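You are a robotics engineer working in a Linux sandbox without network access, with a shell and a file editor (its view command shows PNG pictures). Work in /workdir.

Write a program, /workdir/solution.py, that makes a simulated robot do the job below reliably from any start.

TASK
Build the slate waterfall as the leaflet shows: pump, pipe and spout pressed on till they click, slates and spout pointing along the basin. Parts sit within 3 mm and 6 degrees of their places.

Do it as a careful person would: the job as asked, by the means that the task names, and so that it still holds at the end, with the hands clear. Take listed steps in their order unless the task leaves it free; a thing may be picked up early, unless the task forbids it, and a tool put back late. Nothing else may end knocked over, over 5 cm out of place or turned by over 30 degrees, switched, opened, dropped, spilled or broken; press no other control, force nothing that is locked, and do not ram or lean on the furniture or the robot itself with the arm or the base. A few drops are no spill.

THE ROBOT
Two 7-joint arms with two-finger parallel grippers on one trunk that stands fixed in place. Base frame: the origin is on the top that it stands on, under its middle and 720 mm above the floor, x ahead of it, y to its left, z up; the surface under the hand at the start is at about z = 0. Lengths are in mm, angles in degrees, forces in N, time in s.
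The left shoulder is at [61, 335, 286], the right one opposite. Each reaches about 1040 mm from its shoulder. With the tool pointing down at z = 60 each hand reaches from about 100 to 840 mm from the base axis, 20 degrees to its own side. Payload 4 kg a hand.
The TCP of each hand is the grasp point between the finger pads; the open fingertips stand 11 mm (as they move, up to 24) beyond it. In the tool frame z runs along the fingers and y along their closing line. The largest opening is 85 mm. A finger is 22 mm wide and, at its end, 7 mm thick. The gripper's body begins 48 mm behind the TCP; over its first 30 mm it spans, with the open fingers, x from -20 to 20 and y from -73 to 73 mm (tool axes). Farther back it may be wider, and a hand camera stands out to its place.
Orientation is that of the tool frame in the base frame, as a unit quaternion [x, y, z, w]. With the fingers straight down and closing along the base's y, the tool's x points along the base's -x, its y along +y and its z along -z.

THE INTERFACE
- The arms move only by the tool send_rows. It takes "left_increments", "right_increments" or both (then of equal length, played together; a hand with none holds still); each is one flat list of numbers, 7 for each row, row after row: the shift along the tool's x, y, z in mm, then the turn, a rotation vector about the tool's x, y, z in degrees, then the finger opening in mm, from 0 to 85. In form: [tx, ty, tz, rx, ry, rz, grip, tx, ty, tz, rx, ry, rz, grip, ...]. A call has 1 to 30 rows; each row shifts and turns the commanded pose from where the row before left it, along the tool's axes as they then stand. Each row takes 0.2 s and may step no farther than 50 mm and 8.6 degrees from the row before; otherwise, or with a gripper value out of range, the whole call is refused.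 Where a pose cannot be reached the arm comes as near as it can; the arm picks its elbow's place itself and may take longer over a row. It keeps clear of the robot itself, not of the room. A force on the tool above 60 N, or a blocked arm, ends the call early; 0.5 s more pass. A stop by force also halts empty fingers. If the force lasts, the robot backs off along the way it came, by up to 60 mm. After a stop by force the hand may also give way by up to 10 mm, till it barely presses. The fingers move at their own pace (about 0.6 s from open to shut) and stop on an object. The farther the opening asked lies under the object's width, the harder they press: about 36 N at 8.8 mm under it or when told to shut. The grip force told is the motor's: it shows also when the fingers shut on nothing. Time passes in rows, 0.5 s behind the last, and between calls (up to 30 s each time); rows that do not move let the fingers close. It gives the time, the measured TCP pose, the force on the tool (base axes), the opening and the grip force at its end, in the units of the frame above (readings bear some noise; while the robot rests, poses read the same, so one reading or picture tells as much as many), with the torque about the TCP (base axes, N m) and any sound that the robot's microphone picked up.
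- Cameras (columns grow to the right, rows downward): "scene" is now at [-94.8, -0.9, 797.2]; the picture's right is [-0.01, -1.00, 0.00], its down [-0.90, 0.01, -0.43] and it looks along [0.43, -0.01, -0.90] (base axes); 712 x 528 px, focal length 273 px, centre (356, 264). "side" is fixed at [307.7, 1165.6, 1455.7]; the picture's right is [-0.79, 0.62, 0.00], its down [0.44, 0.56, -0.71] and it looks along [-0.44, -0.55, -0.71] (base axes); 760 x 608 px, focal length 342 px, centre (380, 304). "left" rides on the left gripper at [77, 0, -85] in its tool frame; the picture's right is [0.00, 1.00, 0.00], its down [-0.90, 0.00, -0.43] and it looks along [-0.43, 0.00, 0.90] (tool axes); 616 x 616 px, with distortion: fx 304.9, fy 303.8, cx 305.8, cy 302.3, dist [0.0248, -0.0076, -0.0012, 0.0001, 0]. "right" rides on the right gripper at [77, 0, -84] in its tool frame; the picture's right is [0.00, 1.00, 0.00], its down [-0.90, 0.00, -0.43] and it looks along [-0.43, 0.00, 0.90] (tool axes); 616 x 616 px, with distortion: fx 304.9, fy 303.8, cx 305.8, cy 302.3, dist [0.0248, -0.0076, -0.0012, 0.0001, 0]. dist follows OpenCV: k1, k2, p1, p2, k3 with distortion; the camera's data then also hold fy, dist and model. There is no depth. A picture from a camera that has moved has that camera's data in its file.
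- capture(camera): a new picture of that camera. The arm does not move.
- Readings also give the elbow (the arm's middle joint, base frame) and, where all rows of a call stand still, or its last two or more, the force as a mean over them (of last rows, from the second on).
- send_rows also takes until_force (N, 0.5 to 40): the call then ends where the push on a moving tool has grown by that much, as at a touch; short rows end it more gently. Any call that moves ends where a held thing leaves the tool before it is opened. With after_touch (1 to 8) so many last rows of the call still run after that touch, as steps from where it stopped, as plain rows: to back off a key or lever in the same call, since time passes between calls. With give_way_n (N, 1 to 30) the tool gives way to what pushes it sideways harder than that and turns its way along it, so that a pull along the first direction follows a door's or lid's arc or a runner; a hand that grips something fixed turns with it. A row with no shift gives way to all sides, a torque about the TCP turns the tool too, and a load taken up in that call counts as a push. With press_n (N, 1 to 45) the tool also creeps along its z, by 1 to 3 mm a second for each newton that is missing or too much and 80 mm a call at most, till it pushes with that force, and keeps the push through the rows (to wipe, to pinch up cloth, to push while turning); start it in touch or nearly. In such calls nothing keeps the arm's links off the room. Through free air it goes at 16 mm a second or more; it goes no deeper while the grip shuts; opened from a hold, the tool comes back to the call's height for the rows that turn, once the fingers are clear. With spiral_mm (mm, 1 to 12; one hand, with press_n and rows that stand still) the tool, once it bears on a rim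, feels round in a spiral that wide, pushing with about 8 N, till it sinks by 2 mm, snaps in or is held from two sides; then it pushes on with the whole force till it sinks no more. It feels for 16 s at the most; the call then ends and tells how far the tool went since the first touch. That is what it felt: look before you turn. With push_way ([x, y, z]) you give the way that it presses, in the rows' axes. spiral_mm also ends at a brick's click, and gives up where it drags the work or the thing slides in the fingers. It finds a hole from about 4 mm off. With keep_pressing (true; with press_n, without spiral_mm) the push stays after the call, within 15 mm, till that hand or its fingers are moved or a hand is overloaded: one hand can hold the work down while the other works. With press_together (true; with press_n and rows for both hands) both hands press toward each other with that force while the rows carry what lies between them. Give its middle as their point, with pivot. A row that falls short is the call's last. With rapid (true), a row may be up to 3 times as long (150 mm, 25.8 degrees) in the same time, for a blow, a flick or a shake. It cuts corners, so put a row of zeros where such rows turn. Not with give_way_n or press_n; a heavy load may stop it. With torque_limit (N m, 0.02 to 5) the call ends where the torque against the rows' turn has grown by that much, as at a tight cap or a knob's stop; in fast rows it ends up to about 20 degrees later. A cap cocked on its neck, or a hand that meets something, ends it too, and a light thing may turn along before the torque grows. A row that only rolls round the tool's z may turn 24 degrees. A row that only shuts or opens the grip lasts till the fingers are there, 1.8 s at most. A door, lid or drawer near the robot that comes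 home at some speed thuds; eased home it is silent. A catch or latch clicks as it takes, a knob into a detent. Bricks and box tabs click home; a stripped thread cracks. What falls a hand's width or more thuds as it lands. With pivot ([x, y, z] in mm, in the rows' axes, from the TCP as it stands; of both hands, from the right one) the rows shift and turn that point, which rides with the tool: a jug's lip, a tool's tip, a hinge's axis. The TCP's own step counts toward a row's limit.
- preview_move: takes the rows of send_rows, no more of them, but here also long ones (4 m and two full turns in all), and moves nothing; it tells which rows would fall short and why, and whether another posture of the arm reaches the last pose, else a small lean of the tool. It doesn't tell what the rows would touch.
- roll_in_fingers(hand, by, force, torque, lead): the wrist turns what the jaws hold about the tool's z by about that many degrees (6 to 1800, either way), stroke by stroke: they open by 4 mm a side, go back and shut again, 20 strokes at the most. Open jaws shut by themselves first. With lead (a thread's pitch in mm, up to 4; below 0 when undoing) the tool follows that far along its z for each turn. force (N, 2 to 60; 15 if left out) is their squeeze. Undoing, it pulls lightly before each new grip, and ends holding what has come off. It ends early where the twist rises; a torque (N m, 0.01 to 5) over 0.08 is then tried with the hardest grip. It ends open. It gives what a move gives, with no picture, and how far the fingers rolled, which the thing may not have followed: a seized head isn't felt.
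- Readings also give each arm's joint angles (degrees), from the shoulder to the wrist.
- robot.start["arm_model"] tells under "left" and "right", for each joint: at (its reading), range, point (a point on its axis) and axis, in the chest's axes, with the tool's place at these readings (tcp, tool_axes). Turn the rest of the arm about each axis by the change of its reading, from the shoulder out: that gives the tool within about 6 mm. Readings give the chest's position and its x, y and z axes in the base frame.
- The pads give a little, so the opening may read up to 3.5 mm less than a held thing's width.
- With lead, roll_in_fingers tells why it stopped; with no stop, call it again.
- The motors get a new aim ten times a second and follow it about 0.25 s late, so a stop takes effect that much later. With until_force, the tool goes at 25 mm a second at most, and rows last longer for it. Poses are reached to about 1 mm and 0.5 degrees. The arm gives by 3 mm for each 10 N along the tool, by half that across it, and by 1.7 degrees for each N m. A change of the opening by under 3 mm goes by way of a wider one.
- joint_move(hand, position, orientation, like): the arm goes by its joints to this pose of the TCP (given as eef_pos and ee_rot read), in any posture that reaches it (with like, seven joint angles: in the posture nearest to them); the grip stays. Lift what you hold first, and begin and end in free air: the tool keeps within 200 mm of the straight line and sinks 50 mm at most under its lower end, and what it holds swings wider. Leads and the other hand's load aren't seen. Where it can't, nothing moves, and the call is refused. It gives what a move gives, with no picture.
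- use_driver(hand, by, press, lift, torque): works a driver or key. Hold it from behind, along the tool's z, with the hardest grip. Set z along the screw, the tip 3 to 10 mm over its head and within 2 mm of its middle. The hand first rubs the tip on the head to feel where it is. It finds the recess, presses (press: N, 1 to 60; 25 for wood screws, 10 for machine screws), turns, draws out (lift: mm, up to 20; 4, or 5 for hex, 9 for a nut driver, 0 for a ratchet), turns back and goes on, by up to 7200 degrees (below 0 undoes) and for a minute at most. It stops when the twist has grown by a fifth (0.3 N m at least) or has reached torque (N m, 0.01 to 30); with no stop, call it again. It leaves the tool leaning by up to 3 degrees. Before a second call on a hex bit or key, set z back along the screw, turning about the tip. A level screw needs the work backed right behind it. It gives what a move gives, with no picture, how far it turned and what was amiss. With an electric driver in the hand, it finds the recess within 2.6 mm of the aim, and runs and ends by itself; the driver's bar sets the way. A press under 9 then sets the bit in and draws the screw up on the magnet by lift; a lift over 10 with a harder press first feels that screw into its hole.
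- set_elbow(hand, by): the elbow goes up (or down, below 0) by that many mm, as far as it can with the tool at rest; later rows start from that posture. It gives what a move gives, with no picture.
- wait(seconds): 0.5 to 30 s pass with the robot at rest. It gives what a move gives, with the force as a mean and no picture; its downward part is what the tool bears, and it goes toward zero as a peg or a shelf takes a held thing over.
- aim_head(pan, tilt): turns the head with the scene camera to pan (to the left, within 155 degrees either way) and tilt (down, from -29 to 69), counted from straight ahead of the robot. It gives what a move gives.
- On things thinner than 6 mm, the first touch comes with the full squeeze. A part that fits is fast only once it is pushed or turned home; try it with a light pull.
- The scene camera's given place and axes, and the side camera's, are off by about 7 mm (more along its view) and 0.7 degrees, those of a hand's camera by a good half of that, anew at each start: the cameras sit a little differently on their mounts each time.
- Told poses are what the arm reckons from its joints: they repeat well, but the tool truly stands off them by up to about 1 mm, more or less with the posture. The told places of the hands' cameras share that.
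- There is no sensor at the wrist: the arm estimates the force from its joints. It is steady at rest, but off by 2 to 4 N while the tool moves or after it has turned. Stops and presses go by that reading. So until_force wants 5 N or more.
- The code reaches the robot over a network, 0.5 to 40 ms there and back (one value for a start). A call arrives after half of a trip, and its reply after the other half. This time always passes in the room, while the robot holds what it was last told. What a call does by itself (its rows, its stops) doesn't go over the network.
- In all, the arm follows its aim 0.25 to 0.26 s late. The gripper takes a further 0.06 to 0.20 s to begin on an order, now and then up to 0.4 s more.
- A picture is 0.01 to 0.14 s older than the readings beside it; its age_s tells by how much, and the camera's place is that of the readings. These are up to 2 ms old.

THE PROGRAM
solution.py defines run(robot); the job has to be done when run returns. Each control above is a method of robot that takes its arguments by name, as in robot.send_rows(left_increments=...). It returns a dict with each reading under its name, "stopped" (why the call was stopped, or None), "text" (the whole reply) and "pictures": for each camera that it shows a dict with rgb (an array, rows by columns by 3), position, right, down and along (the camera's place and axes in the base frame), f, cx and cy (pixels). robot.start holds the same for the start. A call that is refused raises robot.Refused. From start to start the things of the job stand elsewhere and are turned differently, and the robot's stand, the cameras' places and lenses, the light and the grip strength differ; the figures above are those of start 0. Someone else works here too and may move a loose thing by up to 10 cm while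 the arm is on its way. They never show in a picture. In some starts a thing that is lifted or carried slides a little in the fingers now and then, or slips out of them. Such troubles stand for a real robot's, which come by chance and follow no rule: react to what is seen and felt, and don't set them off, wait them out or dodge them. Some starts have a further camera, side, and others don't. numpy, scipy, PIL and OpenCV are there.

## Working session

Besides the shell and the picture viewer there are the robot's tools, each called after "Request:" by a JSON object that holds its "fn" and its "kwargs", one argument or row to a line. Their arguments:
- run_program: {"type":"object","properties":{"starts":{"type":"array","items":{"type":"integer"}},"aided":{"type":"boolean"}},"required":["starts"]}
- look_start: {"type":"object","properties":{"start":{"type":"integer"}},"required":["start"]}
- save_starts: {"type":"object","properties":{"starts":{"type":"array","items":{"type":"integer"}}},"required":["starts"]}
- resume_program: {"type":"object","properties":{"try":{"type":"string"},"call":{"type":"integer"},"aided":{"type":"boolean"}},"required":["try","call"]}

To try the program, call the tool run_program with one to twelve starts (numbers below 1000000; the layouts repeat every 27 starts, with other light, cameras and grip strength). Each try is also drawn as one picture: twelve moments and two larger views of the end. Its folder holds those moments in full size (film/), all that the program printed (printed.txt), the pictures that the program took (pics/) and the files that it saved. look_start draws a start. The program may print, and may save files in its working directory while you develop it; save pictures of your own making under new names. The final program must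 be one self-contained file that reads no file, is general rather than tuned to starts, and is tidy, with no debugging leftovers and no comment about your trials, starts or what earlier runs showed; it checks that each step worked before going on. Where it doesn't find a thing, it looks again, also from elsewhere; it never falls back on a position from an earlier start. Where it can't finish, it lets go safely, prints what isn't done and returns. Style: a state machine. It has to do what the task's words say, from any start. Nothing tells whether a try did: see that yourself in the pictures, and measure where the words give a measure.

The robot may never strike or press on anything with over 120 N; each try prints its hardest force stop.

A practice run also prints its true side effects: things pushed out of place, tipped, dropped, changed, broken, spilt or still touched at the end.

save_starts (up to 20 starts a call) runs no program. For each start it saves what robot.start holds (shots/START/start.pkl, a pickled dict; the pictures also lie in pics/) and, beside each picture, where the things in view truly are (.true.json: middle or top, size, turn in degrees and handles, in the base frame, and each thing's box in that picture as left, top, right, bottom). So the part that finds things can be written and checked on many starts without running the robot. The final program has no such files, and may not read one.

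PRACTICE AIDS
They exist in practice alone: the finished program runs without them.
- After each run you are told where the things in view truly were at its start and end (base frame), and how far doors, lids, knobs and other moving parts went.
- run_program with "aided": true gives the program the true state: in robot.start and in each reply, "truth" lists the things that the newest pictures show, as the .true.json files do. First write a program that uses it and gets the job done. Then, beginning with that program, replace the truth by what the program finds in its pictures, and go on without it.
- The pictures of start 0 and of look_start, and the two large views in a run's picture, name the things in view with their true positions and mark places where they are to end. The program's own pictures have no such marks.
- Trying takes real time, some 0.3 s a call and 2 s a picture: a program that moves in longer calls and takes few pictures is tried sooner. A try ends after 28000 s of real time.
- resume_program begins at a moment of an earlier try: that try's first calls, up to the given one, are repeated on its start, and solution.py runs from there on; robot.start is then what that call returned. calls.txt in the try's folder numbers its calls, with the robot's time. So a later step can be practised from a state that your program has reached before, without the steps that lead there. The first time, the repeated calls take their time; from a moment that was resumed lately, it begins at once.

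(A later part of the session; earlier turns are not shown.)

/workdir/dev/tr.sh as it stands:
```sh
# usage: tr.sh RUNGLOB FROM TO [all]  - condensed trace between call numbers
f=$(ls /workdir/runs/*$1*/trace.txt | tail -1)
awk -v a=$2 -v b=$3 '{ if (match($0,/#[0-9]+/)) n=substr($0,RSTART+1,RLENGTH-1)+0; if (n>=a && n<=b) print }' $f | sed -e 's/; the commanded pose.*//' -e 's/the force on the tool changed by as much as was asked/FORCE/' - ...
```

Request:
{"fn": "run_program", "kwargs": {
  "starts": [93,103,84,89,90,99,120,130,118,253,109,110],
  "aided": true
}}

```text
start 93: the program ran to its end; ended at 711 s after 394 calls; force stops 0; side effects: none; picture: runs/020_start93/film.png
truly, at the start (base frame, mm): filter block middle [767.0, -184.0, -23.0], turned -106.0 degrees; basin grate middle [945.0, -402.0, -18.0], turned -180.0 degrees; long slate middle [323.0, -170.0, -25.0], turned 158.0 degrees; medium slate middle [658.0, -174.0, -29.0], turned -15.0 degrees; short slate middle [413.0, -385.0, -19.0], turned -14.0 degrees; potted button fern middle [184.0, -337.0, 6.0], turned 18.0 degrees; potted button fern middle [295.0, -445.0, 16.0], turned 167.0 degrees; water pump middle [688.0, -469.0, -10.0], turned -88.0 degrees; brass spout middle [311.0, -313.0, -16.0], turned -65.0 degrees; slate waterfall leaflet middle [485.0, -602.0, 93.0], turned 180.0 degrees; slate waterfall board middle [625.0, -347.0, -24.0], turned -180.0 degrees
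truly, at the end (base frame, mm): filter block middle [724.0, -366.0, -5.0], turned 180.0 degrees; basin grate middle [712.0, -348.0, 30.0], turned -180.0 degrees; long slate middle [722.0, -366.0, 51.0], turned -180.0 degrees; medium slate middle [739.0, -365.0, 72.0], turned -179.0 degrees; short slate middle [755.0, -365.0, 94.0], turned -180.0 degrees; potted button fern middle [771.0, -307.0, 43.0], turned 98.0 degrees; potted button fern middle [650.0, -308.0, 43.0], turned -177.0 degrees; water pump middle [766.0, -365.0, -2.0], turned 0.0 degrees; brass spout middle [752.0, -365.0, 137.0], turned 180.0 degrees; slate waterfall leaflet middle [485.0, -602.0, 93.0], turned 180.0 degrees; slate waterfall board middle [625.0, -347.0, -24.0], turned 180.0 degrees
truly, parts that move: dial turns from 0 (shut) to 355 (open) degrees: 0 at the start, 0 to 0 on the way, 0 at the end; saucers drawer slides from 0 (shut) to 270 (open) mm: 0 at the start, 0 to 0 on the way, 0 at the end; kitchen scale tare button slides from 0 (shut) to 2 (open) mm: -0 at the start, -0 to -0 on the way, -0 at the end
#394 The waterfall is built.
#394 t=711 pics=134 cpu=146 real=1561

start 103: the program ran to its end; ended at 706 s after 382 calls; force stops 0; side effects: none; picture: runs/020_start103/film.png
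truly, at the start (base frame, mm): filter block middle [729.0, -457.0, -13.0], turned 23.0 degrees; basin grate middle [945.0, -402.0, -18.0], turned -180.0 degrees; long slate middle [395.0, -263.0, -20.0], turned 180.0 degrees; medium slate middle [412.0, -347.0, -19.0], turned -180.0 degrees; short slate middle [550.0, -390.0, -19.0], turned 94.0 degrees; potted button fern middle [248.0, -225.0, 16.0], turned 89.0 degrees; potted button fern middle [258.0, -447.0, 16.0], turned -174.0 degrees; water pump middle [756.0, -164.0, -20.0], turned -165.0 degrees; riser pipe middle [1015.0, -272.0, 35.0], turned 180.0 degrees; brass spout middle [384.0, -163.0, -26.0], turned 67.0 degrees; slate waterfall leaflet middle [485.0, -602.0, 93.0], turned 180.0 degrees
truly, at the end (base frame, mm): basin grate middle [711.0, -348.0, 30.0], turned 180.0 degrees; long slate middle [721.0, -364.0, 51.0], turned 180.0 degrees; medium slate middle [738.0, -365.0, 72.0], turned -180.0 degrees; short slate middle [753.0, -366.0, 94.0], turned -180.0 degrees; potted button fern middle [771.0, -308.0, 43.0], turned 175.0 degrees; potted button fern middle [649.0, -308.0, 43.0], turned -138.0 degrees; water pump middle [765.0, -365.0, -2.0], turned -180.0 degrees; riser pipe middle [765.0, -365.0, 71.0], turned 168.0 degrees; brass spout middle [751.0, -365.0, 137.0], turned 180.0 degrees; slate waterfall leaflet middle [485.0, -602.0, 93.0], turned 180.0 degrees; slate waterfall board middle [625.0, -347.0, -24.0], turned -180.0 degrees
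truly, parts that move: dial turns from 0 (shut) to 355 (open) degrees: 0 at the start, 0 to 0 on the way, 0 at the end; kitchen scale tare button slides from 0 (shut) to 2 (open) mm: -0 at the start, -0 to -0 on the way, -0 at the end
#247 SET_DOWN: the short slate slipped out of the fingers
#382 The waterfall is built.
#382 t=706 pics=131 cpu=147 real=1499

start 84: the program ran to its end; ended at 1012 s after 527 calls; force stops 0; side effects: none; picture: runs/020_start84/film.png
truly, at the start (base frame, mm): filter block middle [209.0, 419.0, 27.0], turned -54.0 degrees; basin grate middle [402.0, 345.0, 22.0], turned -90.0 degrees; long slate middle [263.0, -205.0, 20.0], turned -90.0 degrees; medium slate middle [347.0, -188.0, 21.0], turned -90.0 degrees; short slate middle [430.0, -203.0, 21.0], turned 62.0 degrees; potted button fern middle [340.0, -287.0, 56.0], turned -102.0 degrees; potted button fern middle [429.0, -76.0, 56.0], turned -101.0 degrees; water pump middle [179.0, 308.0, 25.0], turned -16.0 degrees; riser pipe middle [272.0, 415.0, 75.0], turned -90.0 degrees; brass spout middle [385.0, -427.0, 14.0], turned 9.0 degrees; slate waterfall board middle [347.0, 25.0, 16.0], turned -90.0 degrees; waterfall basin middle [347.0, 110.0, 38.0], turned -90.0 degrees; slate waterfall leaflet middle [601.0, -117.0, 133.0], turned -91.0 degrees; wooden shirt tray middle [565.0, -25.0, 609.0], turned -90.0 degrees; folded yellow t-shirt middle [566.0, -25.0, 616.0], turned -91.0 degrees; yellow t-shirt middle [610.0, 279.0, 32.0], its own corners (two of the hem, then the upper outer ends) [[531.0, 275.0, 1.0], [603.0, 283.0, 1.0], [659.0, 181.0, 1.0], [555.0, 356.0, 1.0]], the middle of its top edge [694.0, 257.0, 5.0], 20% lying open
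truly, at the end (base frame, mm): filter block middle [365.0, 122.0, 35.0], turned -90.0 degrees; basin grate middle [347.0, 110.0, 70.0], turned -90.0 degrees; long slate middle [365.0, 122.0, 91.0], turned -90.0 degrees; medium slate middle [365.0, 139.0, 112.0], turned -90.0 degrees; short slate middle [365.0, 154.0, 134.0], turned -90.0 degrees; potted button fern middle [340.0, -287.0, 56.0], turned -102.0 degrees; potted button fern middle [429.0, -76.0, 56.0], turned -101.0 degrees; riser pipe middle [365.0, 166.0, 112.0], turned -157.0 degrees; brass spout middle [365.0, 152.0, 178.0], turned -91.0 degrees; plant guide card middle [-76.0, -781.0, 109.0], turned -158.0 degrees; crumpled paper towel middle [-58.0, -876.0, 129.0], turned -168.0 degrees; clip jar middle [-40.0, -868.0, 123.0], turned 88.0 degrees; paper napkin middle [-95.0, -808.0, 40.0], its own corners [[-15.0, -719.0, 40.0], [-185.0, -727.0, 40.0], [-176.0, -897.0, 40.0], [-6.0, -888.0, 40.0]], 100% lying open; kitchen scale middle [270.0, 670.0, 169.0], turned -90.0 degrees; plastic beaker middle [-221.0, -844.0, 81.0], turned 180.0 degrees; saucers drawer middle [205.0, 759.0, 15.0], slid to 0.0 (shut 0.0, open 270.0)
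truly, parts that move: dial turns from 0 (shut) to 355 (open) degrees: 0 at the start, 0 to 0 on the way, 0 at the end; kitchen scale tare button slides from 0 (shut) to 2 (open) mm: -0 at the start, -0 to -0 on the way, -0 at the end; saucers drawer slides from 0 (shut) to 270 (open) mm: 0 at the start, 0 to 0 on the way, 0 at the end; clip jar lid turns from 0 (shut) to 220 (open) degrees: 220 at the start, 220 to 220 on the way, 220 at the end; clip jar clip turns from 0 (shut) to 150 (open) degrees: 150 at the start, 150 to 150 on the way, 150 at the end
#313 PICK: the medium slate slipped out of the fingers
#427 the spout is not on its seat
#458 PRESS: the spout does not click
#473 PRESS: the spout does not click
#474 SET_DOWN: there is no place to put the spout down
#489 PRESS: the spout does not click
#490 SET_DOWN: there is no place to put the spout down
#505 PRESS: the spout does not click
#506 SET_DOWN: there is no place to put the spout down
#521 PRESS: the spout does not click
#524 there is no place to put the spout down
#527 Not done: spout, first fern, second fern.
#527 t=1012 pics=164 cpu=216 real=2162

start 89: the program ran to its end; ended at 971 s after 481 calls; force stops 0; side effects: none; picture: runs/020_start89/film.png
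truly, at the start (base frame, mm): filter block middle [182.0, 167.0, 17.0], turned 50.0 degrees; basin grate middle [402.0, 345.0, 22.0], turned -90.0 degrees; long slate middle [263.0, -205.0, 20.0], turned -90.0 degrees; medium slate middle [347.0, -188.0, 21.0], turned -90.0 degrees; short slate middle [447.0, -117.0, 21.0], turned -72.0 degrees; potted button fern middle [297.0, -415.0, 46.0], turned 170.0 degrees; potted button fern middle [477.0, -366.0, 56.0], turned 119.0 degrees; water pump middle [213.0, 463.0, 27.0], turned 61.0 degrees; riser pipe middle [272.0, 415.0, 75.0], turned -90.0 degrees; brass spout middle [452.0, -31.0, 24.0], turned 42.0 degrees; wooden shirt tray middle [565.0, -25.0, 609.0], turned -90.0 degrees; waterfall basin middle [347.0, 110.0, 38.0], turned -90.0 degrees; folded yellow t-shirt middle [566.0, -25.0, 616.0], turned -91.0 degrees; folded yellow t-shirt middle [568.0, -28.0, 637.0], turned -89.0 degrees; slate waterfall leaflet middle [602.0, -115.0, 133.0], turned -90.0 degrees; slate waterfall board middle [347.0, 25.0, 16.0], turned -90.0 degrees
truly, at the end (base frame, mm): filter block middle [365.0, 121.0, 35.0], turned 90.0 degrees; basin grate middle [347.0, 109.0, 70.0], turned -90.0 degrees; long slate middle [364.0, 121.0, 91.0], turned -90.0 degrees; medium slate middle [365.0, 137.0, 112.0], turned -90.0 degrees; short slate middle [365.0, 153.0, 134.0], turned -90.0 degrees; potted button fern middle [307.0, 168.0, 83.0], turned 34.0 degrees; potted button fern middle [307.0, 47.0, 83.0], turned 157.0 degrees; water pump middle [365.0, 165.0, 38.0], turned 90.0 degrees; riser pipe middle [365.0, 165.0, 111.0], turned 145.0 degrees; brass spout middle [365.0, 151.0, 177.0], turned -90.0 degrees; plant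 guide card middle [-76.0, -781.0, 109.0], turned -158.0 degrees; planting stick middle [-17.0, -879.0, 159.0], turned -158.0 degrees; clip jar clip middle [29.0, -870.0, 162.0], turned to 150.0 degrees (shut 0.0, open 150.0); clip jar middle [-40.0, -868.0, 123.0], turned 88.0 degrees; paper napkin middle [-95.0, -808.0, 40.0], its own corners [[-15.0, -719.0, 40.0], [-185.0, -727.0, 40.0], [-176.0, -897.0, 40.0], [-6.0, -888.0, 40.0]], 100% lying open; kitchen scale middle [270.0, 670.0, 169.0], turned -90.0 degrees
truly, parts that move: dial turns from 0 (shut) to 355 (open) degrees: 0 at the start, 0 to 0 on the way, 0 at the end; clip jar lid turns from 0 (shut) to 220 (open) degrees: 220 at the start, 220 to 220 on the way, 220 at the end; clip jar clip turns from 0 (shut) to 150 (open) degrees: 150 at the start, 150 to 150 on the way, 150 at the end; kitchen scale tare button slides from 0 (shut) to 2 (open) mm: -0 at the start, -0 to -0 on the way, -0 at the end; saucers drawer slides from 0 (shut) to 270 (open) mm: 0 at the start, 0 to 0 on the way, 0 at the end
#155 PICK: the filter block is no longer where it was
#481 The waterfall is built.
#481 t=971 pics=148 cpu=222 real=1924

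start 90: the program ran to its end; ended at 1001 s after 496 calls; force stops 0; side effects: none; picture: runs/020_start90/film.png
truly, at the start (base frame, mm): filter block middle [459.0, 217.0, 27.0], turned 122.0 degrees; basin grate middle [402.0, 345.0, 22.0], turned -90.0 degrees; long slate middle [347.0, -290.0, 20.0], turned -174.0 degrees; medium slate middle [347.0, -188.0, 21.0], turned -90.0 degrees; short slate middle [203.0, -328.0, 20.0], turned -122.0 degrees; potted button fern middle [167.0, -121.0, 46.0], turned -42.0 degrees; potted button fern middle [366.0, -415.0, 46.0], turned 53.0 degrees; water pump middle [223.0, 444.0, 30.0], turned -107.0 degrees; riser pipe middle [272.0, 415.0, 75.0], turned -90.0 degrees; brass spout middle [284.0, -401.0, 14.0], turned 129.0 degrees; wooden shirt tray middle [565.0, -25.0, 609.0], turned -90.0 degrees; waterfall basin middle [347.0, 110.0, 38.0], turned -90.0 degrees; slate waterfall leaflet middle [602.0, -115.0, 133.0], turned -90.0 degrees; folded yellow t-shirt middle [568.0, -28.0, 637.0], turned -89.0 degrees; slate waterfall board middle [347.0, 25.0, 16.0], turned -90.0 degrees
truly, at the end (base frame, mm): filter block middle [365.0, 122.0, 35.0], turned 90.0 degrees; basin grate middle [347.0, 109.0, 70.0], turned -90.0 degrees; long slate middle [365.0, 121.0, 91.0], turned -90.0 degrees; medium slate middle [365.0, 137.0, 112.0], turned -90.0 degrees; short slate middle [365.0, 154.0, 134.0], turned -90.0 degrees; potted button fern middle [307.0, 168.0, 83.0], turned 50.0 degrees; potted button fern middle [307.0, 48.0, 83.0], turned 153.0 degrees; riser pipe middle [365.0, 165.0, 111.0], turned -169.0 degrees; brass spout middle [365.0, 151.0, 177.0], turned -92.0 degrees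; plant guide card middle [-75.0, -781.0, 109.0], turned -158.0 degrees; clip jar lid middle [-125.0, -865.0, 159.0], turned to 220.0 degrees (shut 0.0, open 220.0); crumpled paper towel middle [-57.0, -876.0, 129.0], turned -168.0 degrees; clip jar middle [-39.0, -868.0, 123.0], turned 88.0 degrees; paper napkin middle [-95.0, -808.0, 40.0], its own corners [[-15.0, -719.0, 40.0], [-184.0, -728.0, 40.0], [-175.0, -897.0, 40.0], [-6.0, -888.0, 40.0]], 100% lying open; kitchen scale middle [270.0, 670.0, 169.0], turned -90.0 degrees; plastic beaker middle [-221.0, -844.0, 81.0], turned -180.0 degrees
truly, parts that move: dial turns from 0 (shut) to 355 (open) degrees: 0 at the start, 0 to 0 on the way, 0 at the end; clip jar lid turns from 0 (shut) to 220 (open) degrees: 220 at the start, 220 to 220 on the way, 220 at the end; kitchen scale tare button slides from 0 (shut) to 2 (open) mm: -0 at the start, -0 to -0 on the way, -0 at the end; saucers drawer slides from 0 (shut) to 270 (open) mm: 0 at the start, 0 to 0 on the way, 0 at the end
#496 The waterfall is built.
#496 t=1001 pics=149 cpu=243 real=1966

start 99: the program ran to its end; ended at 883 s after 460 calls; force stops 0; side effects: none; picture: runs/020_start99/film.png
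truly, at the start (base frame, mm): filter block middle [177.0, 306.0, 18.0], turned -71.0 degrees; basin grate middle [402.0, 345.0, 22.0], turned -90.0 degrees; long slate middle [263.0, -205.0, 20.0], turned -90.0 degrees; medium slate middle [347.0, -188.0, 21.0], turned -90.0 degrees; short slate middle [431.0, -172.0, 21.0], turned -90.0 degrees; potted button fern middle [287.0, -350.0, 56.0], turned -90.0 degrees; potted button fern middle [193.0, -338.0, 46.0], turned -146.0 degrees; water pump middle [181.0, 429.0, 25.0], turned 24.0 degrees; riser pipe middle [272.0, 415.0, 75.0], turned -90.0 degrees; brass spout middle [451.0, -68.0, 24.0], turned -103.0 degrees; wooden shirt tray middle [565.0, -25.0, 609.0], turned -90.0 degrees; folded yellow t-shirt middle [566.0, -25.0, 616.0], turned -91.0 degrees; folded yellow t-shirt middle [568.0, -28.0, 637.0], turned -89.0 degrees; waterfall basin middle [347.0, 110.0, 38.0], turned -90.0 degrees; slate waterfall leaflet middle [602.0, -115.0, 133.0], turned -90.0 degrees; slate waterfall board middle [347.0, 25.0, 16.0], turned -90.0 degrees
truly, at the end (base frame, mm): basin grate middle [348.0, 109.0, 70.0], turned -90.0 degrees; long slate middle [366.0, 120.0, 91.0], turned -90.0 degrees; medium slate middle [365.0, 137.0, 112.0], turned -90.0 degrees; short slate middle [366.0, 153.0, 134.0], turned -90.0 degrees; potted button fern middle [307.0, 48.0, 83.0], turned -65.0 degrees; potted button fern middle [308.0, 169.0, 83.0], turned 39.0 degrees; water pump middle [365.0, 165.0, 38.0], turned -90.0 degrees; riser pipe middle [365.0, 165.0, 111.0], turned 141.0 degrees; brass spout middle [365.0, 151.0, 177.0], turned -90.0 degrees; plant guide card middle [-76.0, -781.0, 109.0], turned -158.0 degrees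; crumpled paper towel middle [-58.0, -876.0, 129.0], turned -168.0 degrees; clip jar middle [-40.0, -868.0, 123.0], turned 88.0 degrees; paper napkin middle [-95.0, -808.0, 40.0], its own corners [[-15.0, -719.0, 40.0], [-185.0, -727.0, 40.0], [-176.0, -897.0, 40.0], [-6.0, -888.0, 40.0]], 100% lying open; kitchen scale middle [270.0, 670.0, 169.0], turned -90.0 degrees; plastic beaker middle [-221.0, -844.0, 81.0], turned 180.0 degrees; saucers drawer middle [205.0, 759.0, 15.0], slid to 0.0 (shut 0.0, open 270.0)
truly, parts that move: dial turns from 0 (shut) to 355 (open) degrees: 0 at the start, 0 to 0 on the way, 0 at the end; kitchen scale tare button slides from 0 (shut) to 2 (open) mm: -0 at the start, -0 to -0 on the way, -0 at the end; saucers drawer slides from 0 (shut) to 270 (open) mm: 0 at the start, 0 to 0 on the way, 0 at the end; clip jar lid turns from 0 (shut) to 220 (open) degrees: 220 at the start, 220 to 220 on the way, 220 at the end; clip jar clip turns from 0 (shut) to 150 (open) degrees: 150 at the start, 150 to 150 on the way, 150 at the end
#460 The waterfall is built.
#460 t=883 pics=141 cpu=169 real=1746

start 120: the program ran to its end; ended at 1342 s after 608 calls; force stops 0; side effects: none; picture: runs/020_start120/film.png
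truly, at the start (base frame, mm): filter block middle [767.0, -184.0, -23.0], turned -106.0 degrees; basin grate middle [945.0, -402.0, -18.0], turned -180.0 degrees; long slate middle [323.0, -170.0, -25.0], turned 158.0 degrees; medium slate middle [658.0, -174.0, -29.0], turned -15.0 degrees; short slate middle [413.0, -385.0, -19.0], turned -14.0 degrees; potted button fern middle [184.0, -337.0, 6.0], turned 18.0 degrees; potted button fern middle [295.0, -445.0, 16.0], turned 167.0 degrees; water pump middle [688.0, -469.0, -10.0], turned -88.0 degrees; riser pipe middle [1015.0, -272.0, 35.0], turned -180.0 degrees; brass spout middle [311.0, -313.0, -16.0], turned -65.0 degrees; slate waterfall leaflet middle [485.0, -602.0, 93.0], turned 180.0 degrees
truly, at the end (base frame, mm): filter block middle [723.0, -365.0, -5.0], turned 180.0 degrees; basin grate middle [709.0, -348.0, 30.0], turned 180.0 degrees; long slate middle [720.0, -366.0, 51.0], turned 180.0 degrees; medium slate middle [738.0, -366.0, 72.0], turned -180.0 degrees; short slate middle [754.0, -365.0, 94.0], turned -180.0 degrees; potted button fern middle [769.0, -308.0, 43.0], turned 111.0 degrees; potted button fern middle [648.0, -308.0, 43.0], turned 158.0 degrees; water pump middle [765.0, -365.0, -2.0], turned 0.0 degrees; riser pipe middle [765.0, -365.0, 71.0], turned 158.0 degrees; brass spout middle [751.0, -365.0, 137.0], turned -180.0 degrees; slate waterfall leaflet middle [485.0, -602.0, 93.0], turned 180.0 degrees; slate waterfall board middle [625.0, -347.0, -24.0], turned -180.0 degrees
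truly, parts that move: dial turns from 0 (shut) to 355 (open) degrees: 0 at the start, 0 to 0 on the way, 0 at the end; kitchen scale tare button slides from 0 (shut) to 2 (open) mm: -0 at the start, -0 to -0 on the way, -0 at the end; saucers drawer slides from 0 (shut) to 270 (open) mm: 0 at the start, 0 to 0 on the way, 0 at the end; clip jar lid turns from 0 (shut) to 220 (open) degrees: 220 at the start, 220 to 220 on the way, 220 at the end
#48 PICK: the pump slipped out of the fingers
#164 PICK: the grate slipped out of the fingers
#330 CARRY: the spout slipped out of the fingers
#514 PLAN: the second fern can't be taken where it lies
#522 PLAN: the second fern can't be taken where it lies
#530 PLAN: the second fern can't be taken where it lies
#538 PLAN: the second fern can't be taken where it lies
#608 The waterfall is built.
#608 t=1342 pics=182 cpu=437 real=2565

start 130: the program ran to its end; ended at 705 s after 384 calls; force stops 0; side effects: none; picture: runs/020_start130/film.png
truly, at the start (base frame, mm): filter block middle [729.0, -457.0, -13.0], turned 23.0 degrees; basin grate middle [945.0, -402.0, -18.0], turned -180.0 degrees; long slate middle [396.0, -263.0, -20.0], turned -180.0 degrees; medium slate middle [413.0, -347.0, -19.0], turned -180.0 degrees; short slate middle [550.0, -389.0, -19.0], turned 94.0 degrees; potted button fern middle [248.0, -225.0, 16.0], turned 90.0 degrees; potted button fern middle [258.0, -447.0, 16.0], turned -174.0 degrees; water pump middle [756.0, -164.0, -20.0], turned -165.0 degrees; riser pipe middle [1015.0, -272.0, 35.0], turned -180.0 degrees; brass spout middle [384.0, -163.0, -26.0], turned 67.0 degrees; plant guide card middle [-171.0, -383.0, 69.0], turned 82.0 degrees
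truly, at the end (base frame, mm): filter block middle [723.0, -365.0, -5.0], turned 0.0 degrees; basin grate middle [710.0, -347.0, 30.0], turned -180.0 degrees; long slate middle [722.0, -364.0, 51.0], turned 180.0 degrees; medium slate middle [737.0, -365.0, 72.0], turned 180.0 degrees; short slate middle [754.0, -364.0, 94.0], turned 180.0 degrees; potted button fern middle [769.0, -308.0, 43.0], turned 167.0 degrees; potted button fern middle [649.0, -307.0, 43.0], turned -135.0 degrees; water pump middle [765.0, -365.0, -2.0], turned 180.0 degrees; riser pipe middle [765.0, -365.0, 71.0], turned 151.0 degrees; brass spout middle [751.0, -365.0, 137.0], turned 180.0 degrees; slate waterfall leaflet middle [485.0, -602.0, 93.0], turned -180.0 degrees; slate waterfall board middle [625.0, -347.0, -24.0], turned -180.0 degrees
truly, parts that move: dial turns from 0 (shut) to 355 (open) degrees: 0 at the start, 0 to 0 on the way, 0 at the end; kitchen scale tare button slides from 0 (shut) to 2 (open) mm: -0 at the start, -0 to -0 on the way, -0 at the end; saucers drawer slides from 0 (shut) to 270 (open) mm: 0 at the start, 0 to 0 on the way, 0 at the end
#384 The waterfall is built.
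#384 t=705 pics=131 cpu=140 real=1504

start 118: the program ran to its end; ended at 1088 s after 525 calls; force stops 0; side effects: none; picture: runs/020_start118/film.png
truly, at the start (base frame, mm): filter block middle [177.0, 380.0, 27.0], turned -42.0 degrees; basin grate middle [352.0, 345.0, 22.0], turned -90.0 degrees; long slate middle [213.0, -205.0, 20.0], turned -90.0 degrees; medium slate middle [297.0, -188.0, 21.0], turned -90.0 degrees; short slate middle [410.0, -371.0, 21.0], turned -108.0 degrees; potted button fern middle [160.0, -348.0, 56.0], turned 154.0 degrees; potted button fern middle [396.0, -152.0, 56.0], turned 61.0 degrees; water pump middle [122.0, 52.0, 20.0], turned -116.0 degrees; riser pipe middle [222.0, 415.0, 75.0], turned -90.0 degrees; brass spout middle [307.0, -392.0, 24.0], turned 20.0 degrees; yellow t-shirt middle [560.0, 279.0, 32.0], its own corners (two of the hem, then the upper outer ends) [[481.0, 275.0, 1.0], [553.0, 283.0, 1.0], [609.0, 181.0, 1.0], [505.0, 356.0, 1.0]], the middle of its top edge [644.0, 257.0, 5.0], 20% lying open; plant guide card middle [333.0, -771.0, 109.0], turned 172.0 degrees; kitchen timer middle [510.0, 600.0, 177.0], turned -90.0 degrees; dial middle [510.0, 600.0, 208.0], turned to 0.0 degrees (shut 0.0, open 355.0); planting stick middle [377.0, -888.0, 159.0], turned -143.0 degrees; clip jar middle [352.0, -883.0, 123.0], turned 78.0 degrees
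truly, at the end (base frame, mm): basin grate middle [298.0, 109.0, 70.0], turned -90.0 degrees; long slate middle [315.0, 121.0, 91.0], turned -90.0 degrees; medium slate middle [315.0, 137.0, 112.0], turned -90.0 degrees; short slate middle [316.0, 154.0, 134.0], turned -90.0 degrees; potted button fern middle [258.0, 168.0, 83.0], turned -178.0 degrees; potted button fern middle [258.0, 48.0, 83.0], turned 105.0 degrees; brass spout middle [315.0, 151.0, 177.0], turned -90.0 degrees; plant guide card middle [-125.0, -781.0, 109.0], turned -158.0 degrees; kitchen scale middle [220.0, 670.0, 169.0], turned -90.0 degrees; paper napkin middle [-145.0, -808.0, 40.0], its own corners [[-65.0, -719.0, 40.0], [-234.0, -728.0, 40.0], [-225.0, -897.0, 40.0], [-56.0, -888.0, 40.0]], 100% lying open; plastic beaker middle [-271.0, -844.0, 81.0], turned -180.0 degrees; saucers drawer middle [155.0, 759.0, 15.0], slid to 0.0 (shut 0.0, open 270.0); plastic beaker middle [172.0, -834.0, 81.0], turned -180.0 degrees; marble pebble middle [122.0, -854.0, 46.0], turned 37.0 degrees
truly, parts that move: dial turns from 0 (shut) to 355 (open) degrees: 0 at the start, 0 to 0 on the way, 0 at the end; kitchen scale tare button slides from 0 (shut) to 2 (open) mm: -0 at the start, -0 to -0 on the way, -0 at the end; saucers drawer slides from 0 (shut) to 270 (open) mm: 0 at the start, 0 to 0 on the way, 0 at the end
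#124 PICK: the filter block is no longer where it was
#263 CARRY: the long slate slipped out of the fingers
#525 The waterfall is built.
#525 t=1088 pics=154 cpu=224 real=2155

start 253: the program ran to its end; ended at 1020 s after 505 calls; force stops 0; side effects: none; picture: runs/020_start253/film.png
truly, at the start (base frame, mm): filter block middle [177.0, 380.0, 27.0], turned -42.0 degrees; basin grate middle [352.0, 345.0, 22.0], turned -90.0 degrees; long slate middle [213.0, -205.0, 20.0], turned -90.0 degrees; medium slate middle [297.0, -188.0, 21.0], turned -90.0 degrees; short slate middle [410.0, -371.0, 21.0], turned -108.0 degrees; potted button fern middle [160.0, -348.0, 56.0], turned 154.0 degrees; potted button fern middle [396.0, -152.0, 56.0], turned 61.0 degrees; water pump middle [122.0, 52.0, 20.0], turned -116.0 degrees; riser pipe middle [222.0, 415.0, 75.0], turned -90.0 degrees; brass spout middle [307.0, -392.0, 24.0], turned 20.0 degrees; yellow t-shirt middle [560.0, 279.0, 32.0], its own corners (two of the hem, then the upper outer ends) [[481.0, 275.0, 1.0], [553.0, 283.0, 1.0], [609.0, 181.0, 1.0], [505.0, 356.0, 1.0]], the middle of its top edge [644.0, 257.0, 5.0], 20% lying open; slate waterfall leaflet middle [552.0, -115.0, 133.0], turned -90.0 degrees; kitchen timer middle [510.0, 600.0, 177.0], turned -90.0 degrees; dial middle [510.0, 600.0, 208.0], turned to 0.0 degrees (shut 0.0, open 355.0); waterfall basin middle [297.0, 110.0, 38.0], turned -90.0 degrees; slate waterfall board middle [297.0, 25.0, 16.0], turned -90.0 degrees
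truly, at the end (base frame, mm): filter block middle [316.0, 122.0, 35.0], turned -90.0 degrees; basin grate middle [298.0, 109.0, 70.0], turned -90.0 degrees; long slate middle [316.0, 121.0, 91.0], turned -90.0 degrees; medium slate middle [315.0, 137.0, 112.0], turned -90.0 degrees; short slate middle [315.0, 154.0, 134.0], turned -90.0 degrees; potted button fern middle [258.0, 168.0, 83.0], turned 175.0 degrees; potted button fern middle [258.0, 48.0, 83.0], turned 106.0 degrees; water pump middle [315.0, 165.0, 38.0], turned -90.0 degrees; riser pipe middle [315.0, 165.0, 111.0], turned 158.0 degrees; brass spout middle [315.0, 151.0, 177.0], turned -90.0 degrees; plant guide card middle [-125.0, -781.0, 109.0], turned -158.0 degrees; long tweezers middle [-78.0, -879.0, 165.0], turned -159.0 degrees; clip jar lid middle [-175.0, -865.0, 159.0], turned to 220.0 degrees (shut 0.0, open 220.0); kitchen scale middle [220.0, 670.0, 169.0], turned -90.0 degrees; clip jar middle [-89.0, -868.0, 123.0], turned 88.0 degrees; crumpled paper towel middle [-107.0, -876.0, 129.0], turned -168.0 degrees
truly, parts that move: dial turns from 0 (shut) to 355 (open) degrees: 0 at the start, 0 to 0 on the way, 0 at the end; kitchen scale tare button slides from 0 (shut) to 2 (open) mm: -0 at the start, -0 to -0 on the way, -0 at the end; clip jar lid turns from 0 (shut) to 220 (open) degrees: 220 at the start, 220 to 220 on the way, 220 at the end; saucers drawer slides from 0 (shut) to 270 (open) mm: 0 at the start, 0 to 0 on the way, 0 at the end
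#200 PICK: the grate is no longer where it was
#505 The waterfall is built.
#505 t=1020 pics=149 cpu=200 real=1919

start 109: the program ran to its end; ended at 873 s after 461 calls; force stops 0; side effects: none; picture: runs/020_start109/film.png
truly, at the start (base frame, mm): filter block middle [248.0, 327.0, 27.0], turned -56.0 degrees; basin grate middle [402.0, 345.0, 22.0], turned -90.0 degrees; long slate middle [263.0, -205.0, 20.0], turned -90.0 degrees; medium slate middle [188.0, -369.0, 18.0], turned 165.0 degrees; short slate middle [437.0, -388.0, 21.0], turned 83.0 degrees; potted button fern middle [170.0, -127.0, 46.0], turned 176.0 degrees; potted button fern middle [165.0, -225.0, 46.0], turned 51.0 degrees; water pump middle [177.0, 314.0, 20.0], turned -164.0 degrees; riser pipe middle [272.0, 415.0, 75.0], turned -90.0 degrees; brass spout middle [343.0, -260.0, 24.0], turned 164.0 degrees; wooden shirt tray middle [565.0, -25.0, 609.0], turned -90.0 degrees; folded yellow t-shirt middle [566.0, -25.0, 616.0], turned -91.0 degrees; waterfall basin middle [347.0, 110.0, 38.0], turned -90.0 degrees; folded yellow t-shirt middle [568.0, -28.0, 637.0], turned -89.0 degrees; slate waterfall leaflet middle [602.0, -115.0, 133.0], turned -90.0 degrees; slate waterfall board middle [347.0, 25.0, 16.0], turned -90.0 degrees
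truly, at the end (base frame, mm): filter block middle [366.0, 122.0, 35.0], turned -90.0 degrees; basin grate middle [347.0, 109.0, 70.0], turned -90.0 degrees; long slate middle [365.0, 121.0, 91.0], turned -90.0 degrees; medium slate middle [365.0, 138.0, 112.0], turned -90.0 degrees; short slate middle [366.0, 154.0, 134.0], turned -90.0 degrees; potted button fern middle [307.0, 47.0, 83.0], turned 151.0 degrees; potted button fern middle [308.0, 169.0, 83.0], turned -95.0 degrees; riser pipe middle [365.0, 165.0, 111.0], turned 143.0 degrees; brass spout middle [365.0, 151.0, 177.0], turned -91.0 degrees; plant guide card middle [-76.0, -781.0, 109.0], turned -158.0 degrees; planting stick middle [-17.0, -879.0, 159.0], turned -158.0 degrees; crumpled paper towel middle [-58.0, -876.0, 129.0], turned -168.0 degrees; clip jar middle [-40.0, -868.0, 123.0], turned 88.0 degrees; paper napkin middle [-95.0, -808.0, 40.0], its own corners [[-15.0, -719.0, 40.0], [-185.0, -727.0, 40.0], [-176.0, -897.0, 40.0], [-6.0, -888.0, 40.0]], 100% lying open; kitchen scale middle [270.0, 670.0, 169.0], turned -90.0 degrees; plastic beaker middle [-221.0, -844.0, 81.0], turned 180.0 degrees
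truly, parts that move: dial turns from 0 (shut) to 355 (open) degrees: 0 at the start, 0 to 0 on the way, 0 at the end; kitchen scale tare button slides from 0 (shut) to 2 (open) mm: -0 at the start, -0 to -0 on the way, -0 at the end; saucers drawer slides from 0 (shut) to 270 (open) mm: 0 at the start, 0 to 0 on the way, 0 at the end; clip jar lid turns from 0 (shut) to 220 (open) degrees: 220 at the start, 220 to 220 on the way, 220 at the end
#307 PICK: the short slate slipped out of the fingers
#348 PICK: the spout is no longer where it was
#461 The waterfall is built.
#461 t=873 pics=142 cpu=167 real=1766

start 110: the program ran to its end; ended at 842 s after 432 calls; force stops 0; side effects: none; picture: runs/020_start110/film.png
truly, at the start (base frame, mm): filter block middle [177.0, 172.0, 17.0], turned -1.0 degrees; basin grate middle [402.0, 345.0, 22.0], turned -90.0 degrees; long slate middle [263.0, -205.0, 20.0], turned -90.0 degrees; medium slate middle [347.0, -188.0, 21.0], turned -90.0 degrees; short slate middle [449.0, -189.0, 21.0], turned -31.0 degrees; potted button fern middle [182.0, -216.0, 46.0], turned 174.0 degrees; potted button fern middle [399.0, -419.0, 46.0], turned -167.0 degrees; water pump middle [187.0, 357.0, 26.0], turned 140.0 degrees; riser pipe middle [272.0, 415.0, 75.0], turned -90.0 degrees; brass spout middle [463.0, -67.0, 24.0], turned -67.0 degrees; waterfall basin middle [347.0, 110.0, 38.0], turned -90.0 degrees; wooden shirt tray middle [565.0, -25.0, 609.0], turned -90.0 degrees; folded yellow t-shirt middle [566.0, -25.0, 616.0], turned -91.0 degrees; folded yellow t-shirt middle [568.0, -28.0, 637.0], turned -89.0 degrees; slate waterfall board middle [347.0, 25.0, 16.0], turned -90.0 degrees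; slate waterfall leaflet middle [602.0, -115.0, 133.0], turned -90.0 degrees
truly, at the end (base frame, mm): basin grate middle [348.0, 109.0, 70.0], turned -90.0 degrees; long slate middle [365.0, 121.0, 91.0], turned -90.0 degrees; medium slate middle [365.0, 137.0, 112.0], turned -90.0 degrees; short slate middle [366.0, 153.0, 134.0], turned -90.0 degrees; potted button fern middle [308.0, 169.0, 83.0], turned 42.0 degrees; potted button fern middle [308.0, 49.0, 83.0], turned -59.0 degrees; water pump middle [365.0, 165.0, 38.0], turned 90.0 degrees; riser pipe middle [365.0, 165.0, 111.0], turned 141.0 degrees; brass spout middle [365.0, 151.0, 177.0], turned -90.0 degrees; plant guide card middle [-76.0, -781.0, 109.0], turned -158.0 degrees; planting stick middle [-17.0, -879.0, 159.0], turned -158.0 degrees; crumpled paper towel middle [-58.0, -876.0, 129.0], turned -168.0 degrees; clip jar middle [-40.0, -868.0, 123.0], turned 88.0 degrees; paper napkin middle [-95.0, -808.0, 40.0], its own corners [[-15.0, -719.0, 40.0], [-185.0, -727.0, 40.0], [-176.0, -897.0, 40.0], [-6.0, -888.0, 40.0]], 100% lying open; kitchen scale middle [270.0, 670.0, 169.0], turned -90.0 degrees; plastic beaker middle [-221.0, -844.0, 81.0], turned 180.0 degrees
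truly, parts that move: dial turns from 0 (shut) to 355 (open) degrees: 0 at the start, 0 to 0 on the way, 0 at the end; kitchen scale tare button slides from 0 (shut) to 2 (open) mm: -0 at the start, -0 to -0 on the way, -0 at the end; saucers drawer slides from 0 (shut) to 270 (open) mm: 0 at the start, 0 to 0 on the way, 0 at the end; clip jar lid turns from 0 (shut) to 220 (open) degrees: 220 at the start, 220 to 220 on the way, 220 at the end
#432 The waterfall is built.
#432 t=842 pics=133 cpu=163 real=1654
```

```bash
cd /workdir/dev; cp ../solution.py /tmp/dbg020.py; bash tr.sh 020_start84 400 476 all | cut -c1-260
```

```text
#400 pic 119 right
#401 joint r  -> [348.3,-201.7,123.3] F[-2.5,-3.3,-3.4] w59.7  
#402 pic 120 right
  sighting spout 0.76 [393.2,-188.1,10.0] yaw 119.9 tilt 0.0
PLAN spout #402 t=828
  plan spout right aside 0 cost 1.2 w 22 open 40.0 tool [-2.3,-0.5,29.3] yaw -168.8 tilt 170.0
PICK spout #402 t=828
#403 s r  -> [348.1,-201.7,123.3] F[-2.0,-2.3,-2.2] w39.6  
#404 joint r  -> [399.7,-194.7,78.8] F[0.0,-1.0,-2.3] w39.6  
#405 pic 121 right
#406 s r  -> [399.6,-194.8,78.8] F[0.0,-0.8,-2.7] w39.6  
#407 s r UF12 -> [395.0,-189.2,39.4] F[-0.2,1.1,3.7] w39.6  
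#408 s r  -> [394.9,-189.2,39.1] F[0.0,0.2,2.3] w22.1  
#409 s r  -> [395.1,-189.6,84.2] F[0.1,1.0,0.4] w22.1  
#410 pic 122 right
  held 0.69 moved [-1.4,-0.3,0.1,2.0,5.4,25.3]
CARRY spout #410 t=842
#411 joint r  -> [285.3,-5.9,213.8] F[0.5,-1.0,-0.8] w22.1  
#412 joint r  -> [364.1,168.3,222.3] F[3.4,0.2,1.7] w22.1  
AIM spout #412 t=850
#413 pic 123 right
  held 0.72 moved [-0.0,0.0,0.0,0.0,-0.0,-0.0]
#414 s r  -> [376.5,175.5,221.8] F[2.2,1.8,0.0] w22.1  
#415 pic 124 right
  held 0.78 moved [0.0,-0.0,0.0,0.0,0.0,-0.0]
#416 s r  -> [324.8,144.9,221.7] F[2.3,2.9,0.2] w22.1  
#417 pic 125 right
  held 0.76 moved [-0.0,0.0,-0.0,0.0,-0.0,-0.0]
  basin True [347.2,109.7,10.5] yaw -90.2 tilt 0.0
  goal-seat [0.3,-0.0,0.0,0.0,-0.0,0.0]
LOWER spout #417 t=854
#418 s r  -> [364.7,167.1,222.1] F[0.8,2.8,1.2] w22.1  
#419 pic 126 right
  held 0.77 moved [-0.0,-0.0,0.0,0.0,-0.0,-0.0]
#420 s r  -> [364.6,167.9,207.8] F[1.9,1.9,0.1] w22.1  
#421 s r UF12 -> [364.7,168.6,192.5] F[-0.1,1.5,6.5] w22.1  ['heard: snap']
PRESS spout #421 t=861
RELEASE spout #421 t=861
#422 s r  -> [364.6,168.6,192.4] F[-0.1,1.2,0.8] w30.7  
#423 s r  -> [359.9,177.7,231.5] F[0.4,0.4,0.3] w31.4  
VERIFY spout #423 t=864
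#424 joint r  -> [378.3,139.0,301.6] F[1.2,0.3,-1.2] w31.4  
#425 pic 127 right
#426 joint r  -> [380.8,78.1,279.5] F[1.4,1.3,-1.5] w31.4  
#427 pic 128 right
  basin True [347.5,109.7,10.2] yaw -90.1 tilt 0.0
  in place spout False [0.1,0.2,0.0,0.1,-0.1,22.7]
!! the spout is not on its seat
CHOOSE spout #427 t=870
LOCATE spout #427 t=870
#428 joint r  -> [398.5,-170.2,256.6] F[-1.4,0.6,1.6] w31.4  
#429 joint r  -> [283.6,-330.3,229.9] F[-1.1,-0.6,0.0] w31.4  
#430 joint r  -> [198.7,-551.6,269.3] F[-1.8,-0.1,1.8] w31.4  
#431 joint r  -> [-68.5,-593.0,309.8] F[0.1,0.2,1.6] w31.4  
#432 joint l  -> [257.8,528.1,269.8] F[-0.1,1.2,-0.7] w65.7  
#433 joint l  -> [325.1,225.1,240.9] F[0.3,0.1,-0.3] w65.7  
#434 pic 129 left
#435 joint l  -> [379.9,196.9,274.7] F[1.0,2.4,-0.8] w65.7  
#436 pic 130 left
  sighting spout 0.64 [365.0,164.5,163.2] yaw -67.0 tilt 0.0
PLAN spout #436 t=891
  plan spout left aside 0 cost 0.5 w 22 open 40.0 tool [-2.3,-0.5,29.3] yaw 11.3 tilt 170.0
PICK spout #436 t=891
#437 s l  -> [379.9,197.2,274.5] F[0.8,2.0,-0.5] w39.6  
#438 joint l  -> [360.2,172.3,232.0] F[0.0,1.3,-0.1] w39.6  
#439 pic 131 left
#440 s l  -> [360.0,172.2,231.9] F[-0.1,1.4,-0.5] w39.6  
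#441 s l UF12 -> [364.2,166.7,192.5] F[0.4,-1.1,0.4] w39.6  
#442 s l  -> [364.1,166.7,192.6] F[0.5,-0.9,0.9] w22.1  
#443 s l  -> [363.7,167.2,237.6] F[-0.4,0.1,-0.5] w22.1  ['heard: pop,pop']
#444 pic 132 left
  held 0.77 moved [0.2,0.2,0.1,0.0,0.0,0.3]
CARRY spout #444 t=904
#445 joint l  -> [365.2,167.5,222.2] F[-0.7,-1.3,0.8] w22.1  
AIM spout #445 t=907
#446 pic 133 left
  held 0.67 moved [0.0,0.0,0.0,0.0,0.0,0.0]
#447 s l  -> [339.8,182.2,223.1] F[0.4,-0.6,-0.2] w22.1  
#448 pic 134 left
  held 0.69 moved [0.0,-0.0,0.0,0.0,0.0,-0.0]
#449 s l  -> [395.3,219.8,222.4] F[-1.0,-0.6,-0.9] w22.1  
#450 pic 135 left
  held 0.72 moved [0.0,-0.0,0.0,0.0,0.0,-0.0]
  basin True [346.9,109.7,9.7] yaw -90.1 tilt 0.0
  goal-seat [0.1,0.2,-0.1,-0.0,-0.0,-0.0]
LOWER spout #450 t=912
#451 s l  -> [363.7,167.0,222.6] F[-0.5,0.2,-0.2] w22.1  
#452 pic 136 left
  held 0.66 moved [-0.0,0.0,-0.0,0.0,0.0,0.0]
#453 s l  -> [364.3,167.7,208.0] F[0.0,-1.0,0.7] w22.1  
#454 s l UF12 -> [365.0,167.1,192.4] F[-0.3,0.4,6.5] w22.1  ['heard: snap']
#455 pic 137 left
  held 0.66 moved [0.0,-0.0,0.0,0.0,0.0,-0.0]
  left 0.4
PRESS spout #455 t=919
#456 s l {'press_n': 25.0} -> [365.8,167.0,183.8] F[-1.2,0.1,11.8] w22.1  
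#457 s l {'press_n': 38.0} -> [365.4,166.6,170.7] F[-2.4,-0.3,20.2] w21.4  
#458 s l  -> [364.1,168.1,211.8] F[-0.2,0.4,-2.4] w21.4  ['heard: pop']
!! PRESS: the spout does not click
RECOVER spout #458 t=924
#459 pic 138 left
  held 0.69 moved [3.6,-0.1,-21.9,-0.0,0.0,-0.1]
CARRY spout #459 t=924
#460 joint l  -> [364.3,167.3,199.6] F[0.2,0.9,-1.8] w21.4  
AIM spout #460 t=926
#461 pic 139 left
  held 0.70 moved [-0.0,-0.0,-0.0,-0.0,0.0,0.0]
#462 s l  -> [364.5,248.2,200.2] F[-0.1,-0.4,-1.2] w21.4  
#463 pic 140 left
  held 0.70 moved [-0.0,0.0,-0.0,0.0,0.0,0.0]
#464 s l  -> [324.4,237.0,200.0] F[0.7,0.1,-2.1] w21.4  
#465 pic 141 left
  held 0.68 moved [0.0,0.0,0.0,0.0,0.0,0.0]
  basin True [346.7,109.7,9.9] yaw -90.1 tilt 0.0
  goal-seat [-1.0,-1.3,-0.0,0.0,-0.0,-0.0]
LOWER spout #465 t=931
#466 s l  -> [363.5,167.7,200.9] F[0.5,0.2,-1.5] w21.4  
#467 pic 142 left
  held 0.69 moved [-0.0,-0.0,-0.0,-0.0,0.0,-0.0]
#468 s l  -> [363.4,167.9,185.8] F[0.5,-0.5,-1.0] w21.4  
#469 s l UF12 -> [364.0,167.7,170.6] F[-0.7,0.0,7.4] w21.4  ['heard: snap']
#470 pic 143 left
  held 0.72 moved [-0.0,0.0,-0.0,-0.0,0.0,0.0]
  left 0.8
PRESS spout #470 t=938
#471 s l {'press_n': 25.0} -> [364.2,167.5,170.5] F[-5.1,1.2,25.6] w21.4  
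#472 s l {'press_n': 38.0} -> [364.3,167.5,170.4] F[-7.9,1.9,37.5] w21.4  
#473 s l  -> [362.5,168.6,182.4] F[0.2,1.2,-5.0] w21.4  
!! PRESS: the spout does not click
RECOVER spout #473 t=942
#474 pic 144 left
  held 0.67 moved [-0.0,0.0,-0.0,0.0,0.0,0.0]
SET_DOWN spout #474 t=942
!! SET_DOWN: there is no place to put the spout down
RECOVER spout #474 t=942
#475 pic 145 left
  held 0.70 moved [-0.0,0.0,-0.0,0.0,0.0,0.0]
CARRY spout #475 t=942
#476 joint l  -> [364.0,167.4,200.2] F[-0.9,1.1,-1.9] w21.4  ['heard: pop']
AIM spout #476 t=945
```

```bash
cd /workdir/dev; cat tp.py held.py; python3 tp.py 020_start84 spout 398 446; python3 tp.py 020_start84 pipe 425 527 | awk 'NR%3==1'; grep -n "def fit_held" -A45 ../src/35_fit.py ../src/37_find.py | cut -d- -f3- | cut -c1-200
```

```text
# tp.py RUN NAME FROM TO : true poses of a part at each picture
from replay import *
R=Run(sys.argv[1])
for n in range(int(sys.argv[3]),int(sys.argv[4])+1):
    r=R.calls.get(n,[0]*5)[4]
    if isinstance(r,dict):
        for t in r.get('truth') or []:
            if sys.argv[2] in t['name'] and R.calls[n][2]=='capture': print(n,R.calls[n][2],t.get('centre') or t.get('top'),t.get('yaw'),t.get('tilt'))
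# held.py RUN call call ... : overlays of the held part
from replay import *
R=Run(sys.argv[1]); ims=[]; want=list(map(int,sys.argv[2:]))
for w in want:
    B=R.at(w-1); a=B.arm; hold=a.hold
    for n in R.pics(R.n+1,w):
        v=R.view(n); tool=v.told@inverse(a.camera); hold=fit_held(B.part,hold,tool,v,B.cell.occluders(),R.state=="LOWER")
    px=v.project(carry(tool@hold.pose,B.part.shape.corners)).clip(0,616); size=np.ptp(px,axis=0).max()+90
    ims.append(overlay(S,v,[(B.part.shape,tool@hold.pose)],zoom=500/size,size=size,centre=(px.min(0)+px.max(0))/2,others=B.cell.occluders())); print(w,round(hold.score,2),six(hold.pose))
save('/tmp/a.png',tile(ims,min(3,len(ims))))
400 capture [387.0, -175.0, 24.0] 120.0 0
402 capture [387.0, -175.0, 24.0] 120.0 0
405 capture [387.0, -175.0, 24.0] 120.0 0
410 capture [387.0, -176.0, 69.0] 118.0 1
413 capture [370.0, 152.0, 208.0] -67.0 5
415 capture [383.0, 160.0, 207.0] -67.0 5
417 capture [331.0, 129.0, 207.0] -67.0 5
419 capture [371.0, 151.0, 208.0] -67.0 5
425 capture [371.0, 152.0, 177.0] -67.0 0
427 capture [371.0, 152.0, 177.0] -67.0 0
434 capture [371.0, 152.0, 177.0] -67.0 0
436 capture [371.0, 152.0, 177.0] -67.0 0
439 capture [371.0, 152.0, 177.0] -67.0 0
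444 capture [370.0, 152.0, 223.0] -67.0 0
446 capture [366.0, 151.0, 207.0] -90.0 0
425 capture [365.0, 165.0, 111.0] -157.0 0
436 capture [365.0, 165.0, 111.0] -157.0 0
446 capture [365.0, 165.0, 111.0] -157.0 0
452 capture [365.0, 165.0, 111.0] -157.0 0
461 capture [364.0, 166.0, 112.0] -157.0 1
467 capture [364.0, 166.0, 112.0] -157.0 1
475 capture [363.0, 166.0, 123.0] -157.0 0
481 capture [365.0, 166.0, 112.0] -157.0 0
490 capture [364.0, 166.0, 122.0] -157.0 1
495 capture [365.0, 166.0, 112.0] -156.0 1
502 capture [365.0, 166.0, 111.0] -157.0 1
509 capture [365.0, 166.0, 112.0] -157.0 0
515 capture [365.0, 166.0, 112.0] -157.0 0
../src/35_fit.py:120:def fit_held(part, hold, tool, view, others, touched):
    """How the part sits between the fingers (in the tool frame), given how it sat when last seen or when taken.

    At any time it may slide down or roll. If it touched something it may have slid up or, in a long guide, tipped.
    """
    def fit_from(pose, reaches, spread):
        return fit_edges(shape, pose, [view], reaches, others, pads, spread)

    def better(old, new):
        for_new, for_old = (evidence(shape, a.pose, b.pose, view, others) for a, b in ((new, old), (old, new)))
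        return new if new.score > old.score + 0.12 * (for_new < 1.5 * for_old + 20) and for_new > for_old else old

    shape, pads, before = part.shape, tool @ shift(z=12), tool @ hold.pose
    if hold.score == 1:
        best, usual = fit_from(before, (9, 6, 4, 3, 2), (1.5, 1.5, 1.5, 0.7, 0.7, 2)), LIKELY
    else:
        best, usual = fit_from(before, (3, 2), (0.3, 0.3, 0.3, 0.2, 0.2, 0.4)), max(LIKELY, hold.score - 0.12)
    drops = likely_drops(shape, before, view, others, np.arange(-24 if touched else 0, 45, 2))
    best = better(best, max(fit_from(shift(z=-drop) @ before, (8, 5, 3, 2), (3, 0.7, 4, 0.6, 0.8, 1.5)) for drop in drops))
    if part.rolls:
        waist = (0, 0, shape.middle[2])
        starts = [best.pose @ about(waist, turn(Z_AXIS, angle) @ turn(Y_AXIS, nod)) for angle in range(-25, 26, 5) for nod in (0, 6)]
        best = better(best, max(fit_edges(shape, pose, [view], (6, 4, 3, 2), others, pose @ shift(*waist), (1, 1, 1, 0.5, 3, 5))
                                for pose in starts))
    if (touched and part.entry > 20) or best.score < usual:
        starts = [pads @ turn(Y_AXIS, angle) @ inverse(pads) @ shift(z=rise) @ best.pose
                  for angle in (-14, -7, 0, 7, 14) for rise in (0, 5)]
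        best = better(best, max(fit_from(pose, (12, 8, 6, 4, 3, 2), (6, 0.5, 8, 1.5, 8, 1.5)) for pose in starts))
    return Fit(best.score, inverse(tool) @ best.pose)


def align_mount(mount, shape, views, poses):
    """Sets the mount so that the poses at which single views show a level shape agree. Gives that pose and the misfit."""
    points = shape.points[shape.sharp][::5]
    seen = [view.project(carry(pose, points)) for view, pose in zip(views, poses)]
    shown = [view.shows(pixels) for view, pixels in zip(views, seen)]

    def misfit(unknowns):
        mount.error = twist(unknowns[4:])
        moved = carry(levelled(poses[0]) @ shift(*unknowns[:3]) @ turn(Z_AXIS, unknowns[3]), points)
        offsets = [(view.project(moved) - pixels)[mask].ravel() / np.sqrt(mask.sum())
                   for view, pixels, mask in zip(views, seen, shown)]
        return np.concatenate([*offsets, unknowns[4:] / [15, 15, 30, 2, 2, 2]])

    unknowns = least_squares(misfit, np.zeros(10)).x
    return levelled(poses[0]) @ shift(*unknowns[:3]) @ turn(Z_AXIS, unknowns[3]), length(misfit(unknowns)) / len(views) ** 0.5
```

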